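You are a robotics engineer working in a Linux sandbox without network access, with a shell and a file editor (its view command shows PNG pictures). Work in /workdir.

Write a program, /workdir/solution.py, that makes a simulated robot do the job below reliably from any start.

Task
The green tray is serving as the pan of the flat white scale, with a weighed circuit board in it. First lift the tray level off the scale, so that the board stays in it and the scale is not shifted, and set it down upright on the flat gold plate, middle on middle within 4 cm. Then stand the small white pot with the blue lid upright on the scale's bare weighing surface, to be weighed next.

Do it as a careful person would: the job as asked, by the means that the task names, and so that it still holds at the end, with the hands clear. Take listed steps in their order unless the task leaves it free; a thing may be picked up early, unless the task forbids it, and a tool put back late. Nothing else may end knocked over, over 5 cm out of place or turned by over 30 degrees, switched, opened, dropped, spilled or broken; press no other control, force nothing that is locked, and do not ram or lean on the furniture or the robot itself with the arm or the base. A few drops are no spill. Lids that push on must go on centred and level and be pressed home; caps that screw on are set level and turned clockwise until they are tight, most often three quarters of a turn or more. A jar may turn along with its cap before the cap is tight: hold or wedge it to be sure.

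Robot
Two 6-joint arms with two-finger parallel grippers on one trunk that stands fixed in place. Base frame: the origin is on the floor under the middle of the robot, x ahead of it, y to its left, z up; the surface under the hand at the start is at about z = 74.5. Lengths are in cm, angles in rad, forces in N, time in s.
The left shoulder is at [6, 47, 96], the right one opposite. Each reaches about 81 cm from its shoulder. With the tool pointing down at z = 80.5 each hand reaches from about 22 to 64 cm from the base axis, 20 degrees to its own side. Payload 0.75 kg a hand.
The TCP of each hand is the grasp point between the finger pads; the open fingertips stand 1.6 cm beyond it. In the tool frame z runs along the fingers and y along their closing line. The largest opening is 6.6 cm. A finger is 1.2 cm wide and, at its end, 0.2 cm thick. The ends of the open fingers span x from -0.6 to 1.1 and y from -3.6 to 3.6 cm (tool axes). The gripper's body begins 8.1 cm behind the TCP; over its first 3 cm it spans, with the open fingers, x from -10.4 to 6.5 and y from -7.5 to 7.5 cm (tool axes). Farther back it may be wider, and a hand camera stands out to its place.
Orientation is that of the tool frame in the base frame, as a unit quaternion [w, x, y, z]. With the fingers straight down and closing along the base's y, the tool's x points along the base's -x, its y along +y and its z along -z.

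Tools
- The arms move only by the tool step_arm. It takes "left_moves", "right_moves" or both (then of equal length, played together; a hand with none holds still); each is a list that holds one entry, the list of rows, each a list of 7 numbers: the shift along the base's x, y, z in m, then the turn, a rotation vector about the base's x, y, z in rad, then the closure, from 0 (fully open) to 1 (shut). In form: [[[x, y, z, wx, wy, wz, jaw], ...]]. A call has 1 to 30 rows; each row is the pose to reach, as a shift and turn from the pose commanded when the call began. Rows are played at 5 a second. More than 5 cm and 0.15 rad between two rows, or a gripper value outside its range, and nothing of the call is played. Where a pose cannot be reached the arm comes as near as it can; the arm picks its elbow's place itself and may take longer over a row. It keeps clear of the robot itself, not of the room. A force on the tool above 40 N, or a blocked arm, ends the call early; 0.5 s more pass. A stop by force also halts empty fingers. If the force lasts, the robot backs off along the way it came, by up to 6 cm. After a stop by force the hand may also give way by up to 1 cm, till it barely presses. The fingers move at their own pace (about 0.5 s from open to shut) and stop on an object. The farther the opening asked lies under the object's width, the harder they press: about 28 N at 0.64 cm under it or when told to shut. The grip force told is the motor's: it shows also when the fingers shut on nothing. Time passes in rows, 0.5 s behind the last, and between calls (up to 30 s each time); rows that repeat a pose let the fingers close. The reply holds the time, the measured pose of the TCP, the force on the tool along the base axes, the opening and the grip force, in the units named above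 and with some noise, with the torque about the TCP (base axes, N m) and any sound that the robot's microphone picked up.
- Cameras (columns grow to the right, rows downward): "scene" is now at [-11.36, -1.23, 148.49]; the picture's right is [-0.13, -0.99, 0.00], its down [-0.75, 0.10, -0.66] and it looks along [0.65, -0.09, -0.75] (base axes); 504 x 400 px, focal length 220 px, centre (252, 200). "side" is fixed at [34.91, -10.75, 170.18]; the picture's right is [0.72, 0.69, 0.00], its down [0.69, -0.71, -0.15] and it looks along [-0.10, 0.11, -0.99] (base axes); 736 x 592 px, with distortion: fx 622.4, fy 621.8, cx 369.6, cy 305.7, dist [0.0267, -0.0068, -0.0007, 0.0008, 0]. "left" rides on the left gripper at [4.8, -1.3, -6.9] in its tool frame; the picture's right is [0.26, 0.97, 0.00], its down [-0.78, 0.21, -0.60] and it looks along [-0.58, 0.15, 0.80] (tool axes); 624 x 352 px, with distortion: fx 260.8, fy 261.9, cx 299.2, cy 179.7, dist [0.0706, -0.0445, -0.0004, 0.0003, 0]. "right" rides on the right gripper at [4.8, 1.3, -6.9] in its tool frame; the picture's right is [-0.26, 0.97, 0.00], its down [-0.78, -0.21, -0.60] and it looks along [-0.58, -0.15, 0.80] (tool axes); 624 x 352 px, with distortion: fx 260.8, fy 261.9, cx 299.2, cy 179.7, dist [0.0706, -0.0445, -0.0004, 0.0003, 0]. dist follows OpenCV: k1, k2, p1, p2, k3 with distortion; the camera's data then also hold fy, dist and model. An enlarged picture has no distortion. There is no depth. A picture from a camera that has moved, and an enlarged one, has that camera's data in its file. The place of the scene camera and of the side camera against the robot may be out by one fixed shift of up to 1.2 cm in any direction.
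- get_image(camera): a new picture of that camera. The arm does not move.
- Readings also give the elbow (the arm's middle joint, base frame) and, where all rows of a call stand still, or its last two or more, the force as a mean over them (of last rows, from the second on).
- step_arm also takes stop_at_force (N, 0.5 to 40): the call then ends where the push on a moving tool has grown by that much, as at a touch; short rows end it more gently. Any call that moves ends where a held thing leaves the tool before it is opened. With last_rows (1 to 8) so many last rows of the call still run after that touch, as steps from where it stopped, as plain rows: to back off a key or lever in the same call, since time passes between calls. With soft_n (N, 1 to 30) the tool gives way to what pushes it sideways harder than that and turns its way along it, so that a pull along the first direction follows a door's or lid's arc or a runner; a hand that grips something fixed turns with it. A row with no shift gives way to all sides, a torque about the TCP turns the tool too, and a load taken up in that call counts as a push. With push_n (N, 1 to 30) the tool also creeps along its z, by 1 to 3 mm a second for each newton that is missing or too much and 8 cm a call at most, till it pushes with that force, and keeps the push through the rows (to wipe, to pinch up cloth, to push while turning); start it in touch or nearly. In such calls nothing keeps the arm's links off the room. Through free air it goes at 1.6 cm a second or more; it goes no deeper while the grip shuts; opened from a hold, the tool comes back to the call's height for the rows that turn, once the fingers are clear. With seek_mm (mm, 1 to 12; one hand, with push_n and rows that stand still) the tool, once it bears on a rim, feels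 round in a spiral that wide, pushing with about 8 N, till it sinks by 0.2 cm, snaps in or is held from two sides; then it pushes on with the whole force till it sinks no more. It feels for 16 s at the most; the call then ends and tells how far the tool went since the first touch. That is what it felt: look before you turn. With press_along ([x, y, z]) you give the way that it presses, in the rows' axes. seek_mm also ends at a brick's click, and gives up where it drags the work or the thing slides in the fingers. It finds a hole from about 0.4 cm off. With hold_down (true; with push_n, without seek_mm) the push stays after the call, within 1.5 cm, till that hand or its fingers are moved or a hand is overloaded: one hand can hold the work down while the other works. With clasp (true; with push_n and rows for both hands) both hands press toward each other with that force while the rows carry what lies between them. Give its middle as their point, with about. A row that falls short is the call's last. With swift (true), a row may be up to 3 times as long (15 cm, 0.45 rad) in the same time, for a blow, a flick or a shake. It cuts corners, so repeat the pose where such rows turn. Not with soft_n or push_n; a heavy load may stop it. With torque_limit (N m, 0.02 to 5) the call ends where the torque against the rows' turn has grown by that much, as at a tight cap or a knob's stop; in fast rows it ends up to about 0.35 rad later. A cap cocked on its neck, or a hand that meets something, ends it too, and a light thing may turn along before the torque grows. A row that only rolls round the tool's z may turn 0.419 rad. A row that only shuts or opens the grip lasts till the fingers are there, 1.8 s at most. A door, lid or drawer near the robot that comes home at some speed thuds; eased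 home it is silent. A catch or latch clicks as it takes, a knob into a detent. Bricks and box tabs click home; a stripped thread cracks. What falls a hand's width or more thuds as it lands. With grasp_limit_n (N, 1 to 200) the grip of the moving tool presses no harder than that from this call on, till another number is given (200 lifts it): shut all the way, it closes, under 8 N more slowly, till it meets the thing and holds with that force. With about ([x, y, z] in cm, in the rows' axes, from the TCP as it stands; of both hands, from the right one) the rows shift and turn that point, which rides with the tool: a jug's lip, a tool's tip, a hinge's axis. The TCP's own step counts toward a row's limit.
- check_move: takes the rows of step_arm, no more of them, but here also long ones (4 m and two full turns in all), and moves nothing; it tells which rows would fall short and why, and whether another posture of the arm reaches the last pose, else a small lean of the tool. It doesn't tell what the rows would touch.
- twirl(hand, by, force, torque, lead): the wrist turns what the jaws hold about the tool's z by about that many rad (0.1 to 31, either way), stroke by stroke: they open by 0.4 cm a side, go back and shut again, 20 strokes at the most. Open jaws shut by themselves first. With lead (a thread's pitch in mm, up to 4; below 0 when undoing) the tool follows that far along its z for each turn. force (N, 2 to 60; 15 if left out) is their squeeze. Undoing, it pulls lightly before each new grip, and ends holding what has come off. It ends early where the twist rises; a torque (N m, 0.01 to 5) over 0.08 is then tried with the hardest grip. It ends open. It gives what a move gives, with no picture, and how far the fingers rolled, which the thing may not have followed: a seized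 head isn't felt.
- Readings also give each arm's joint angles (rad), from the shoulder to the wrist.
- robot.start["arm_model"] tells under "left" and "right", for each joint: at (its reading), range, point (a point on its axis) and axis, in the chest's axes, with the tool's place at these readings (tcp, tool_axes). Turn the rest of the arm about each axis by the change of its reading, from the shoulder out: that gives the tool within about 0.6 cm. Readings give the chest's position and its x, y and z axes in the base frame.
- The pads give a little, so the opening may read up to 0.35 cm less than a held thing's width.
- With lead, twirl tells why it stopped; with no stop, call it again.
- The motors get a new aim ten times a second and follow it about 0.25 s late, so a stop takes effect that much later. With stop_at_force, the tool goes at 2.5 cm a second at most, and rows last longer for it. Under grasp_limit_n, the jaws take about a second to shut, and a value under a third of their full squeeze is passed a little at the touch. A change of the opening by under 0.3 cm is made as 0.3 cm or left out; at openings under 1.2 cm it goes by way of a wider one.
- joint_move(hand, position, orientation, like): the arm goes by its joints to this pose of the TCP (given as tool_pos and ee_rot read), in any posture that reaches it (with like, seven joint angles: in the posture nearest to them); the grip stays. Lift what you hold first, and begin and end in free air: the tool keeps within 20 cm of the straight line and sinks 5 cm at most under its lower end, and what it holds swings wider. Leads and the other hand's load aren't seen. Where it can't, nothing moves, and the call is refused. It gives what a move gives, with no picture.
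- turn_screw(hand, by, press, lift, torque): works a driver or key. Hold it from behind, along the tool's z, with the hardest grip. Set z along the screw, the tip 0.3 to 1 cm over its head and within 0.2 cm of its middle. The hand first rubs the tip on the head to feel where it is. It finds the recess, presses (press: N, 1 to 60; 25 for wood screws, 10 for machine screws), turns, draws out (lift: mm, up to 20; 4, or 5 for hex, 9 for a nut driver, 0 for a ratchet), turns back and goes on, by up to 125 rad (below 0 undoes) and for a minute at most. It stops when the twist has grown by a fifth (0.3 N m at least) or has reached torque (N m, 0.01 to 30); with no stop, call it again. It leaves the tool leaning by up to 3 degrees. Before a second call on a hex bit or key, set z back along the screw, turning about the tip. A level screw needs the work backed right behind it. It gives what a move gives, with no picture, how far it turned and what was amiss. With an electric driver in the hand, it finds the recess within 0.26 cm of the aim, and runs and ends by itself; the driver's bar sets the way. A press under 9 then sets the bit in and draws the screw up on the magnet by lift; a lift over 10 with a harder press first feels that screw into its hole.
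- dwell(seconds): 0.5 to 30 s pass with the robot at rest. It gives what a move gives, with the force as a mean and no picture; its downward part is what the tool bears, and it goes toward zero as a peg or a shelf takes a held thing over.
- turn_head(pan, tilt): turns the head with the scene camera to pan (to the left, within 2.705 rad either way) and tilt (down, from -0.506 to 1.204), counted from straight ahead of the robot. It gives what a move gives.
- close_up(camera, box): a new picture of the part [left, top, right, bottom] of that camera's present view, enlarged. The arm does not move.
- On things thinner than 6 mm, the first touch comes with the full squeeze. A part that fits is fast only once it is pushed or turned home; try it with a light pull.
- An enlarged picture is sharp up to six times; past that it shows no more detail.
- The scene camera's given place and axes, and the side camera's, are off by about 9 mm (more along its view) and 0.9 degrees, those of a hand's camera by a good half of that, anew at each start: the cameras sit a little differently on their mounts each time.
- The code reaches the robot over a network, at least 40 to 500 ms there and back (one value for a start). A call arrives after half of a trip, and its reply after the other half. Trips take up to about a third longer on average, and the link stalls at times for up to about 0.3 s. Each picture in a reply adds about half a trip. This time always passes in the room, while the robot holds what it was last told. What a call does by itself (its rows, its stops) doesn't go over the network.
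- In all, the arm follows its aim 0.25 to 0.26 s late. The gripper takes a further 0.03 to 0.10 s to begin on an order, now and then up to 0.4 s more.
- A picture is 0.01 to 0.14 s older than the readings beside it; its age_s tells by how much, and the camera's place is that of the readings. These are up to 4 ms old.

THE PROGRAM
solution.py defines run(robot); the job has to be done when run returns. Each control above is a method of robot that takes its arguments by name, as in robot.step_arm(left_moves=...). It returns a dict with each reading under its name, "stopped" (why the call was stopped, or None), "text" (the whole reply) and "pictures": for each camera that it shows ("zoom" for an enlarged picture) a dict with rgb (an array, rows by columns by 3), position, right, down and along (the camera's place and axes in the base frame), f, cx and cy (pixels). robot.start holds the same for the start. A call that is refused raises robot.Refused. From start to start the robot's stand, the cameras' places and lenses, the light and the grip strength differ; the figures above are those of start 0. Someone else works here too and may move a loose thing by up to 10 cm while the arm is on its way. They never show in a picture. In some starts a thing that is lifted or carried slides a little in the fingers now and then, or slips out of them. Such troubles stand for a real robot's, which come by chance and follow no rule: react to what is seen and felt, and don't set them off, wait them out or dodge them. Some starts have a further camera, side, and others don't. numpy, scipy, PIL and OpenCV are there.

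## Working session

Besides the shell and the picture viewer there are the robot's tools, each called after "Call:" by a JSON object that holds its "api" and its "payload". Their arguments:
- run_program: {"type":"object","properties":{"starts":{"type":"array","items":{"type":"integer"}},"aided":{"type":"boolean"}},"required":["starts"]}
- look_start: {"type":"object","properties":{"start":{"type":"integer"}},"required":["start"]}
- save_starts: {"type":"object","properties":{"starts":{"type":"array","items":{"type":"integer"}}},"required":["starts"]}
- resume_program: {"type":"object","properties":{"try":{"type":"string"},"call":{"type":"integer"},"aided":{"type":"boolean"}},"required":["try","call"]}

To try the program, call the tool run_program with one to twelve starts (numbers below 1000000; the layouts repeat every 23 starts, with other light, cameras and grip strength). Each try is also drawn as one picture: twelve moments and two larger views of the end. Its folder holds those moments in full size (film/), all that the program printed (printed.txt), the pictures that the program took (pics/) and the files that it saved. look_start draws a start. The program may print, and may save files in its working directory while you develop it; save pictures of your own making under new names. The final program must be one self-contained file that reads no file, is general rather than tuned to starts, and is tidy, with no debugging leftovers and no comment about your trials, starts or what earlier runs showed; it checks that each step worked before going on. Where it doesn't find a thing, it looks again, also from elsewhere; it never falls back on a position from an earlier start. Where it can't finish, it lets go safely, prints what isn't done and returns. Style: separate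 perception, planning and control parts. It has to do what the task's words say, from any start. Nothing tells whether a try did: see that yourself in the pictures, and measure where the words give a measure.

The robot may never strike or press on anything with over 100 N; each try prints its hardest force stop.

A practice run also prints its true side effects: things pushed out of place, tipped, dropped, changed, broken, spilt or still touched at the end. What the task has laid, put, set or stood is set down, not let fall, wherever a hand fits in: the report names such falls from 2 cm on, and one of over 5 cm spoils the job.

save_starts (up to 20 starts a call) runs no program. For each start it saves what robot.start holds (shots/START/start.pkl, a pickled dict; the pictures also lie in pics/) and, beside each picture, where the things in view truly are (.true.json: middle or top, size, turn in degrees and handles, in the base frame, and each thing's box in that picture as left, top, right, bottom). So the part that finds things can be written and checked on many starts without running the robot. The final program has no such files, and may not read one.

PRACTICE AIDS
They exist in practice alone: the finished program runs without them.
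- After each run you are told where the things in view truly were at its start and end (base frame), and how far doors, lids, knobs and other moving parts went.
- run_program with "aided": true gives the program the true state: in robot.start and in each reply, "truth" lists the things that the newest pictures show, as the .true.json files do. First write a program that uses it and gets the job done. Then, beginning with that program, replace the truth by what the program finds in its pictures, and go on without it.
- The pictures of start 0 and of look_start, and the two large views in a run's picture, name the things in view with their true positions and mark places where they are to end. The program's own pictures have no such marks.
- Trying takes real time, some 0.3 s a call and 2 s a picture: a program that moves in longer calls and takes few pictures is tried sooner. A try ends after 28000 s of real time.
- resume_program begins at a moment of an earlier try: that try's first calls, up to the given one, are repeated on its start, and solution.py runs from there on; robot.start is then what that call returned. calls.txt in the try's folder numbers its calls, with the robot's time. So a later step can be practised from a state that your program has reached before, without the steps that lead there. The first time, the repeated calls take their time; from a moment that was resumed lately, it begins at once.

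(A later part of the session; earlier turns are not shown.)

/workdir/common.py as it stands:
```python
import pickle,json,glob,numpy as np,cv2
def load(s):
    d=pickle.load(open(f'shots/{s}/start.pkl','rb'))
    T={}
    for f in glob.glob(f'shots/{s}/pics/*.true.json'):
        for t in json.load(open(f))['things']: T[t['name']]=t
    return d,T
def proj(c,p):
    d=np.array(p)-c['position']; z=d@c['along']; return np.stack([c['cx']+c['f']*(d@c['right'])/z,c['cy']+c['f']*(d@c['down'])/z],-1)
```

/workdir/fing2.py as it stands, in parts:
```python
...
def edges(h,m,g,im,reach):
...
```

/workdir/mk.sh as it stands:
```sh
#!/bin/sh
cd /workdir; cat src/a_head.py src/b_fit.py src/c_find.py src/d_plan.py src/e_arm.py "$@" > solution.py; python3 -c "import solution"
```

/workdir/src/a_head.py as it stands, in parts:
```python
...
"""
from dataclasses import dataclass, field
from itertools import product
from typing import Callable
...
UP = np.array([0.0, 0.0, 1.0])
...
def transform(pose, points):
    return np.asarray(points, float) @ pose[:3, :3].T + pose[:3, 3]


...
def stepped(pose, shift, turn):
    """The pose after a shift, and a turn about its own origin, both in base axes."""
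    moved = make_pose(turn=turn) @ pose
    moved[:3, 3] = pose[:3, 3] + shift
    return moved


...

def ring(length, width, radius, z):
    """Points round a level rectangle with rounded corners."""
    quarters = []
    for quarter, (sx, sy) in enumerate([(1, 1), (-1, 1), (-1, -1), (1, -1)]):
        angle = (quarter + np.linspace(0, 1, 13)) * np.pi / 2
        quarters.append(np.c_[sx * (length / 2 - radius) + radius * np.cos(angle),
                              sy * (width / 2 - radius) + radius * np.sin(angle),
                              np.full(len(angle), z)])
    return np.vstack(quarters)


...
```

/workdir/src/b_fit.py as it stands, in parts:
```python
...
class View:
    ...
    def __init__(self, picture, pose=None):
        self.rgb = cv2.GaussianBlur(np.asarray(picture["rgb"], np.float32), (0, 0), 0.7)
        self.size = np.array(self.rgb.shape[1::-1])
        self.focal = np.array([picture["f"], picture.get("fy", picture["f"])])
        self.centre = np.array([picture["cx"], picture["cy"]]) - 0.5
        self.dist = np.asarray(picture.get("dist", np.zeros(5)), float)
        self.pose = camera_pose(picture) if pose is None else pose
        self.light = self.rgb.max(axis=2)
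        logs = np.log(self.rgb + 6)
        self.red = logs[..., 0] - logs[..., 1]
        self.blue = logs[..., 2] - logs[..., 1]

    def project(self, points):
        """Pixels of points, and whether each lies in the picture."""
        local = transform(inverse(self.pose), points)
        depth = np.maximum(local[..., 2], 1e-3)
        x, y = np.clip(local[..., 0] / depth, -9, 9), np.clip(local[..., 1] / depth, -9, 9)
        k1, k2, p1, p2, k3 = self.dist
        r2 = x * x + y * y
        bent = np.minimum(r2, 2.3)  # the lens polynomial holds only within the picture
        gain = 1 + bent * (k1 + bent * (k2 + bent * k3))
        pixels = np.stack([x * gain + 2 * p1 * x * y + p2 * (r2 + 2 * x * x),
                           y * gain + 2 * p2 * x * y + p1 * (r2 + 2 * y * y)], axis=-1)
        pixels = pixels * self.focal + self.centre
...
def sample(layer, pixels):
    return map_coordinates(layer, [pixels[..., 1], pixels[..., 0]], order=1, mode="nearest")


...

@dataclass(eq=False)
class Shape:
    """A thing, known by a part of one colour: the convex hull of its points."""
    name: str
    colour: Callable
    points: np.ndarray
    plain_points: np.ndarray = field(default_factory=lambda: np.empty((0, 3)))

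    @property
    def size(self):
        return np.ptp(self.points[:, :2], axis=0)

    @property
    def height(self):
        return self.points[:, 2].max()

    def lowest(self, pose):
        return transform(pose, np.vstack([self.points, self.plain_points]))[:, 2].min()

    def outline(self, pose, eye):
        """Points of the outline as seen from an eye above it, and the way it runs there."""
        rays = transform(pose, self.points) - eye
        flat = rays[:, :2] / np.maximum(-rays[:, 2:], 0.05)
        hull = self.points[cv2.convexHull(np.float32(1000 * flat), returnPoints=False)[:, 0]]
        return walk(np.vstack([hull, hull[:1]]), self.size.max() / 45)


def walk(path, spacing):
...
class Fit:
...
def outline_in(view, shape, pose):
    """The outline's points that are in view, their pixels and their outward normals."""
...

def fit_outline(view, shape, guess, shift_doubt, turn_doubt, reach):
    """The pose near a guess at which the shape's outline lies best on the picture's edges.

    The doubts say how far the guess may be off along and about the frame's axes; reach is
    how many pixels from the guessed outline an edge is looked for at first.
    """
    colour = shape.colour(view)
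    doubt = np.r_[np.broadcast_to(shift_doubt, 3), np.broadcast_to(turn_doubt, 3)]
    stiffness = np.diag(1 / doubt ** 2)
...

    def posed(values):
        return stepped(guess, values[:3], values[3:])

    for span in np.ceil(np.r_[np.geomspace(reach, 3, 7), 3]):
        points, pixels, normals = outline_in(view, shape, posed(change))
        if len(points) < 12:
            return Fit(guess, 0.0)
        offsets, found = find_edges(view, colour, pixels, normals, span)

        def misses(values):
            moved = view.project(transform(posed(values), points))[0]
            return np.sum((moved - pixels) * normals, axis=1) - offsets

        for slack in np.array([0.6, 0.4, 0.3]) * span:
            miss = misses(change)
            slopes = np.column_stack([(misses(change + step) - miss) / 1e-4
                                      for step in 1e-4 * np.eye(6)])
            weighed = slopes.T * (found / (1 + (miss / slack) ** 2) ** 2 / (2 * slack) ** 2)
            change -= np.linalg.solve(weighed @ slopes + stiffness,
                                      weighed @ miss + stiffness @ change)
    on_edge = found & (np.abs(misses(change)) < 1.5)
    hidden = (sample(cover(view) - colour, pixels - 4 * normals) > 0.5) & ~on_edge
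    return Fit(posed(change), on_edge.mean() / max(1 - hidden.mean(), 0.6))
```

```bash
cd /workdir && cat > forces.py <<'E'
import re,sys,glob,numpy as np
def nums(s): return np.array([float(x) for x in re.findall(r'-?\d+\.?\d*',s)])
for f in sorted(sum([glob.glob(f'runs/{a}/trace.txt') for a in sys.argv[1:]],[])):
    best={}
    for l in open(f):
        m=re.search(r' ([lr]) by .*-> (\[.*?\]) (\[.*?\]) F(\[.*?\])',l)
        if m:
            F=np.linalg.norm(nums(m[4]))
            if F>best.get(m[1],(0,))[0]: best[m[1]]=(round(F),nums(m[2]).round().tolist(),nums(m[3]).round().tolist())
    print(f.split('/')[1],best.get('r'),best.get('l'))
E
python3 forces.py '00[78]_*'; python3 - <<'E'
from common import *
d,T=load(7)
m=d['arm_model']['right']
print({k:v for k,v in m.items() if k not in('at','range','point','axis')}); print(d['right_tool_pos'],d['right_elbow'],d['right_joint angles'],d['chest position']); print([k for k in d])
E
```

```text
007_start10 (25, [38.0, -3.0, 81.0], [2.0, -3.0, 3.0]) (14, [30.0, 34.0, 99.0], [0.0, 1.0, -0.0])
007_start11 (26, [37.0, -3.0, 83.0], [6.0, 1.0, -2.0]) (22, [33.0, 5.0, 81.0], [1.0, 0.0, 0.0])
007_start12 (24, [37.0, -5.0, 81.0], [8.0, 1.0, -4.0]) (20, [37.0, 5.0, 82.0], [4.0, -2.0, -0.0])
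007_start13 (26, [37.0, -3.0, 82.0], [8.0, 1.0, -1.0]) (15, [30.0, 34.0, 99.0], [0.0, 1.0, 0.0])
007_start14 (25, [38.0, -4.0, 81.0], [3.0, 2.0, 2.0]) (26, [34.0, 5.0, 81.0], [6.0, 1.0, 0.0])
007_start6 (28, [42.0, -3.0, 82.0], [8.0, 1.0, -2.0]) (33, [43.0, 4.0, 82.0], [2.0, 4.0, 0.0])
007_start7 (36, [42.0, 1.0, 83.0], [5.0, 1.0, -2.0]) (19, [42.0, 11.0, 82.0], [-3.0, -1.0, -0.0])
007_start9 (15, [30.0, -34.0, 99.0], [0.0, 1.0, -0.0]) (29, [38.0, -2.0, 83.0], [-6.0, -8.0, 4.0])
008_start15 (28, [39.0, -3.0, 81.0], [4.0, -11.0, 0.0]) (22, [37.0, 5.0, 82.0], [2.0, -1.0, 0.0])
008_start16 (29, [38.0, -3.0, 82.0], [6.0, -1.0, -2.0]) (23, [37.0, 5.0, 82.0], [0.0, 3.0, 1.0])
008_start17 (26, [37.0, -6.0, 81.0], [4.0, 0.0, -0.0]) (20, [37.0, 5.0, 82.0], [-1.0, 2.0, -0.0])
008_start18 (25, [37.0, -3.0, 81.0], [3.0, -2.0, 4.0]) (22, [38.0, 5.0, 82.0], [-0.0, 2.0, 1.0])
008_start19 (28, [38.0, -4.0, 81.0], [5.0, 2.0, -1.0]) (23, [37.0, 5.0, 83.0], [-0.0, -1.0, -1.0])
008_start20 (27, [38.0, -3.0, 82.0], [5.0, 2.0, -1.0]) (22, [37.0, 5.0, 82.0], [2.0, -1.0, -1.0])
008_start21 (27, [37.0, -3.0, 81.0], [7.0, 2.0, -4.0]) (21, [37.0, 4.0, 82.0], [2.0, 2.0, 1.0])
008_start7 (31, [42.0, 2.0, 81.0], [5.0, -22.0, -2.0]) (19, [42.0, 11.0, 82.0], [-3.0, -2.0, -0.0])
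{'slides': [False, False, False, False, False, False, False], 'tcp': [35.12, -3.8, -0.04], 'tool_axes': [[-1.0, -0.0006, 0.0084], [-0.0007, 0.9999, -0.0141], [-0.0084, -0.0141, -0.9999]]}
[35.13, -3.8, 95.94] [18.52, -28.4, 116.8] [0.977, 0.628, 0.0, 0.97, 0.0, 1.559, 0.976] [-0.0, 0.01, 96.0]
['stopped', 'text', 'clock', 'left_tool_pos', 'left_ee_rot', 'left_force', 'left_wrist_torque', 'left_width', 'left_finger_force', 'left_joint angles', 'left_elbow', 'right_tool_pos', 'right_ee_rot', 'right_force', 'right_wrist_torque', 'right_width', 'right_finger_force', 'right_joint angles', 'right_elbow', 'chest position', 'chest axes', 'head pan, tilt', 'pictures', 'arm_model']
```

```bash
cd /workdir && cat > sup.py <<'E'
import re,sys,glob
name=sys.argv[1]
for f in sorted(sum([glob.glob(f'runs/{a}/trace.txt') for a in sys.argv[2:]],[])):
    print(f.split('/')[1],*[f'{m[1]}:{m[2]}' for m in re.finditer(r'fit '+name+r' #(\d+) .* s([\d.]+)',open(f).read())][:22])
E
python3 sup.py "gold plate zoom" '008_*'; python3 sup.py "scale zoom" '008_*'; python3 sup.py "pot hand" '008_*'; python3 sup.py "green tray hand" '008_*';python3 sup.py "fingers hand" '00[78]_*' | tr '\n' ' '
```

```text
008_start15 1:0.91 13:0.90 15:0.87 17:0.78 19:0.67 21:0.86 24:0.82
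008_start16 1:0.91 13:0.90 15:0.88 17:0.83 19:0.72 21:0.86 24:0.83
008_start17 1:0.91 12:0.90 14:0.87 16:0.84 18:0.71 20:0.86 23:0.83
008_start18 1:0.92 13:0.91 15:0.88 17:0.85 19:0.71 21:0.85 24:0.84
008_start19 1:0.91 13:0.91 15:0.87 17:0.84 18:0.86 30:0.84 32:0.80 34:0.85 37:0.84
008_start20 1:0.91 13:0.90 15:0.90 17:0.84 19:0.76 21:0.85 24:0.84
008_start21 1:0.92 13:0.91 15:0.88 17:0.84 19:0.70 21:0.86 24:0.84
008_start7 1:0.92 13:0.86 15:0.87 17:0.79 19:0.62 21:0.86 24:0.85
008_start15 28:1.00 39:1.00 41:1.00 43:0.85 45:1.00 47:1.00
008_start16 28:1.00 39:1.00 41:1.00 43:0.85 45:1.00 47:1.00
008_start17 27:1.00 38:1.00 40:1.00 42:0.89 44:1.00 46:1.00
008_start18 28:1.00 39:1.00 41:1.00 43:0.88 45:0.99 47:1.00
008_start19 41:1.00 52:1.00 54:1.00 56:0.89 58:1.00 60:1.00
008_start20 28:1.00 39:1.00 41:1.00 43:0.89 45:0.99 47:1.00
008_start21 28:1.00 39:1.00 41:1.00 43:0.86 45:1.00 47:1.00
008_start7 28:1.00 39:1.00 41:1.00 43:0.87 45:1.00 47:1.00
008_start15 32:1.00 33:1.00 34:1.00 35:1.00 36:1.00 37:0.99 38:1.00 40:1.00 42:1.00 44:0.99 46:0.99
008_start16 32:1.00 33:1.00 34:1.00 35:1.00 36:0.98 37:0.96 38:0.96 40:0.97 42:0.95 44:0.96 46:0.96
008_start17 31:0.99 32:1.00 33:0.97 34:1.00 35:1.00 36:1.00 37:1.00 39:1.00 41:1.00 43:1.00 45:1.00
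008_start18 32:1.00 33:0.98 34:0.96 35:1.00 36:0.98 37:0.98 38:0.98 40:0.97 42:0.98 44:0.98 46:0.98
008_start19 45:1.00 46:1.00 47:1.00 48:1.00 49:0.98 50:0.97 51:0.98 53:0.97 55:0.97 57:0.97 59:0.97
008_start20 32:1.00 33:1.00 34:1.00 35:1.00 36:0.99 37:0.99 38:0.98 40:0.99 42:0.98 44:0.99 46:0.99
008_start21 32:1.00 33:0.98 34:1.00 35:1.00 36:0.99 37:0.98 38:0.98 40:0.99 42:0.97 44:0.96 46:0.95
008_start7 32:1.00 33:1.00 34:1.00 35:1.00 36:0.99 37:0.98 38:0.99 40:0.97 42:0.99 44:0.98 46:0.98
008_start15 5:0.86 7:0.84
008_start16 5:1.00 7:0.90
008_start17 5:1.00 7:0.92
008_start18 5:1.00 7:0.66
008_start19 5:1.00 7:0.87 22:1.00 24:0.88
008_start20 5:1.00 7:0.88
008_start21 5:1.00 7:0.90
008_start7 5:0.89 7:0.80
007_start10 5:0.97 007_start11 5:0.87 37:0.97 007_start12 5:0.86 35:0.97 007_start13 5:0.79 007_start14 5:0.85 35:0.98 007_start6 5:0.75 35:1.00 007_start7 5:0.83 57:1.00 007_start9 5:0.83 008_start15 5:0.86 32:1.00 008_start16 5:0.89 32:1.00 008_start17 5:0.77 31:0.99 008_start18 5:0.89 32:0.99 008_start19 5:0.82 45:0.98 008_start20 5:0.89 32:1.00 008_start21 5:0.88 32:1.00 008_start7 5:0.76 32:1.00 
```

```bash
cd /workdir && cp -r src src_v1 && python3 - <<'E'
p='src/a_head.py'; s=open(p).read()
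s=s.replace('''def ring(length''','''def limited(vector, length):
    return vector * min(1, length / (np.linalg.norm(vector) + 1e-9))


def ring(length''')
s=s.replace("from dataclasses import dataclass, field\n","from contextlib import suppress\nfrom dataclasses import dataclass, field\n")
open(p,'w').write(s)

p='src/b_fit.py'; s=open(p).read()
s=s.replace('''        """Points of the outline as seen from an eye above it, and the way it runs there."""
        rays = transform(pose, self.points) - eye
        flat = rays[:, :2] / np.maximum(-rays[:, 2:], 0.05)
        hull = self.points[cv2.convexHull(np.float32(1000 * flat), returnPoints=False)[:, 0]]
''','''        """Points of the outline as it is seen from the eye, and the way it runs there."""
        rays = transform(pose, self.points) - eye
        rays = Rotation.align_vectors([-UP], [rays.mean(axis=0)])[0].apply(rays)
        flat = rays[:, :2] / np.maximum(-rays[:, 2:], 0.05)
        hull = self.points[cv2.convexHull(np.float32(1000 * flat), returnPoints=False)[:, 0]]
''')
s=s.replace('''@dataclass
class Fit:
    pose: np.ndarray
    support: float  # share of the outline in view that lies on an edge of the right colour
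''','''@dataclass
class Fit:
    pose: np.ndarray
    matched: float = 0.0  # share of the outline that lies on an edge of the right colour
    hidden: float = 0.0  # share of it that lies behind an arm or the tray

    @property
    def support(self):
        return self.matched / max(1 - self.hidden, 0.5)


@dataclass
class Doubt:
    """How far a guess may be off: along and about the frame's axes, and in pixels."""
    shift: tuple
    turn: tuple
    pixels: int


ROUGH = Doubt((3, 3, 1.5), (0.05, 0.05, 0.3), 8)
FREE = Doubt((2, 2, 2), (0.12, 0.12, 0.12), 25)
FLAT = Doubt((2, 2, 0.01), (0.001, 0.001, 0.12), 25)
WIDE = Doubt((2, 2, 2), (0.08, 0.08, 0.08), 45)
FINE = Doubt((0.5, 0.5, 0.5), (0.01, 0.01, 0.01), 20)
MOUNT = Doubt((0.6, 0.6, 0.6), (0.006, 0.006, 0.006), 30)
GOOD_SUPPORT = 0.62
''')
i=s.index('def fit_outline'); j=s.index('        offsets, found = find_edges')
s=s[:i]+'''def fit_outline(view, shape, guess, doubt):
    """The pose near a guess at which the shape's outline lies best on the picture's edges."""
    colour = view.layer(shape.colour)
    stiffness = np.diag(1 / np.r_[doubt.shift, doubt.turn] ** 2)
    change = np.zeros(6)

    def posed(values):
        return stepped(guess, values[:3], values[3:])

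    for span in np.ceil(np.r_[np.geomspace(doubt.pixels, 3, 7), 3]):
        points, pixels, normals = outline_in(view, shape, posed(change))
        if len(points) < 12:
            return Fit(guess)
'''+s[j:]
i=s.index('    on_edge = found')
s=s[:i]+'''    on_edge = found & (np.abs(misses(change)) < 1.5)
    covered = sample(view.layer(cover) - colour, pixels - 4 * normals) > 0.5
    return Fit(posed(change), np.mean(on_edge), np.mean(covered & ~on_edge))


def best_fit(fits):
    """The best of the fits; none are tried after one that leaves no doubt."""
    best = Fit(np.eye(4))
    for fit in fits:
        best = max(best, fit, key=lambda each: each.support)
        if best.support > 0.85:
            break
    return best


def pose_if_good(fit):
    return fit.pose if fit.support > GOOD_SUPPORT else None


'''
s=s.replace('''        self.blue = logs[..., 2] - logs[..., 1]
''','''        self.blue = logs[..., 2] - logs[..., 1]
        self.layers = {}

    def layer(self, colour):
        """How much each pixel has of a colour, from 0 to 1."""
        if colour not in self.layers:
            self.layers[colour] = colour(self)
        return self.layers[colour]

    def colour_at(self, colour, points):
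        pixels, seen = self.project(points)
        return sample(self.layer(colour), pixels) * seen
''')
open(p,'w').write(s)
E
python3 - <<'E'
import scipy,numpy,cv2,sys; print(scipy.__version__,numpy.__version__,cv2.__version__,sys.version)
import re,glob,numpy as np
def nums(s): return np.array([float(x) for x in re.findall(r'-?\d+\.?\d*',s)])
for name in ('green tray','pot'):
  o=[]
  for f in sorted(glob.glob('/workdir/runs/00[678]_*/trace.txt')):
    t=open(f).read()
    a=re.search(r'fit '+name+r' zoom #\d+ (\[.*?\])',t);b=re.search(r'fit '+name+r' hand #\d+ (\[.*?\])',t)
    if a and b: o.append(round(float(np.linalg.norm(nums(a[1])-nums(b[1]))),1))
  print(name,sorted(o))
E
```

```text
1.16.1 2.3.5 4.12.0 3.13.15 (main, Aug  5 2026, 12:25:43) [GCC 15.3.0]
green tray [0.4, 0.6, 0.6, 0.8, 1.2, 1.2, 1.2, 1.3, 1.3, 1.6, 1.6, 1.8, 1.8, 1.9, 2.2, 2.4, 2.4, 3.1, 3.1, 3.2]
pot [0.4, 0.4, 0.7, 0.8, 1.0, 1.1, 1.5, 1.6, 1.7, 1.8, 1.9, 2.0, 2.0, 2.3, 2.7, 2.8, 3.0, 3.1]
```

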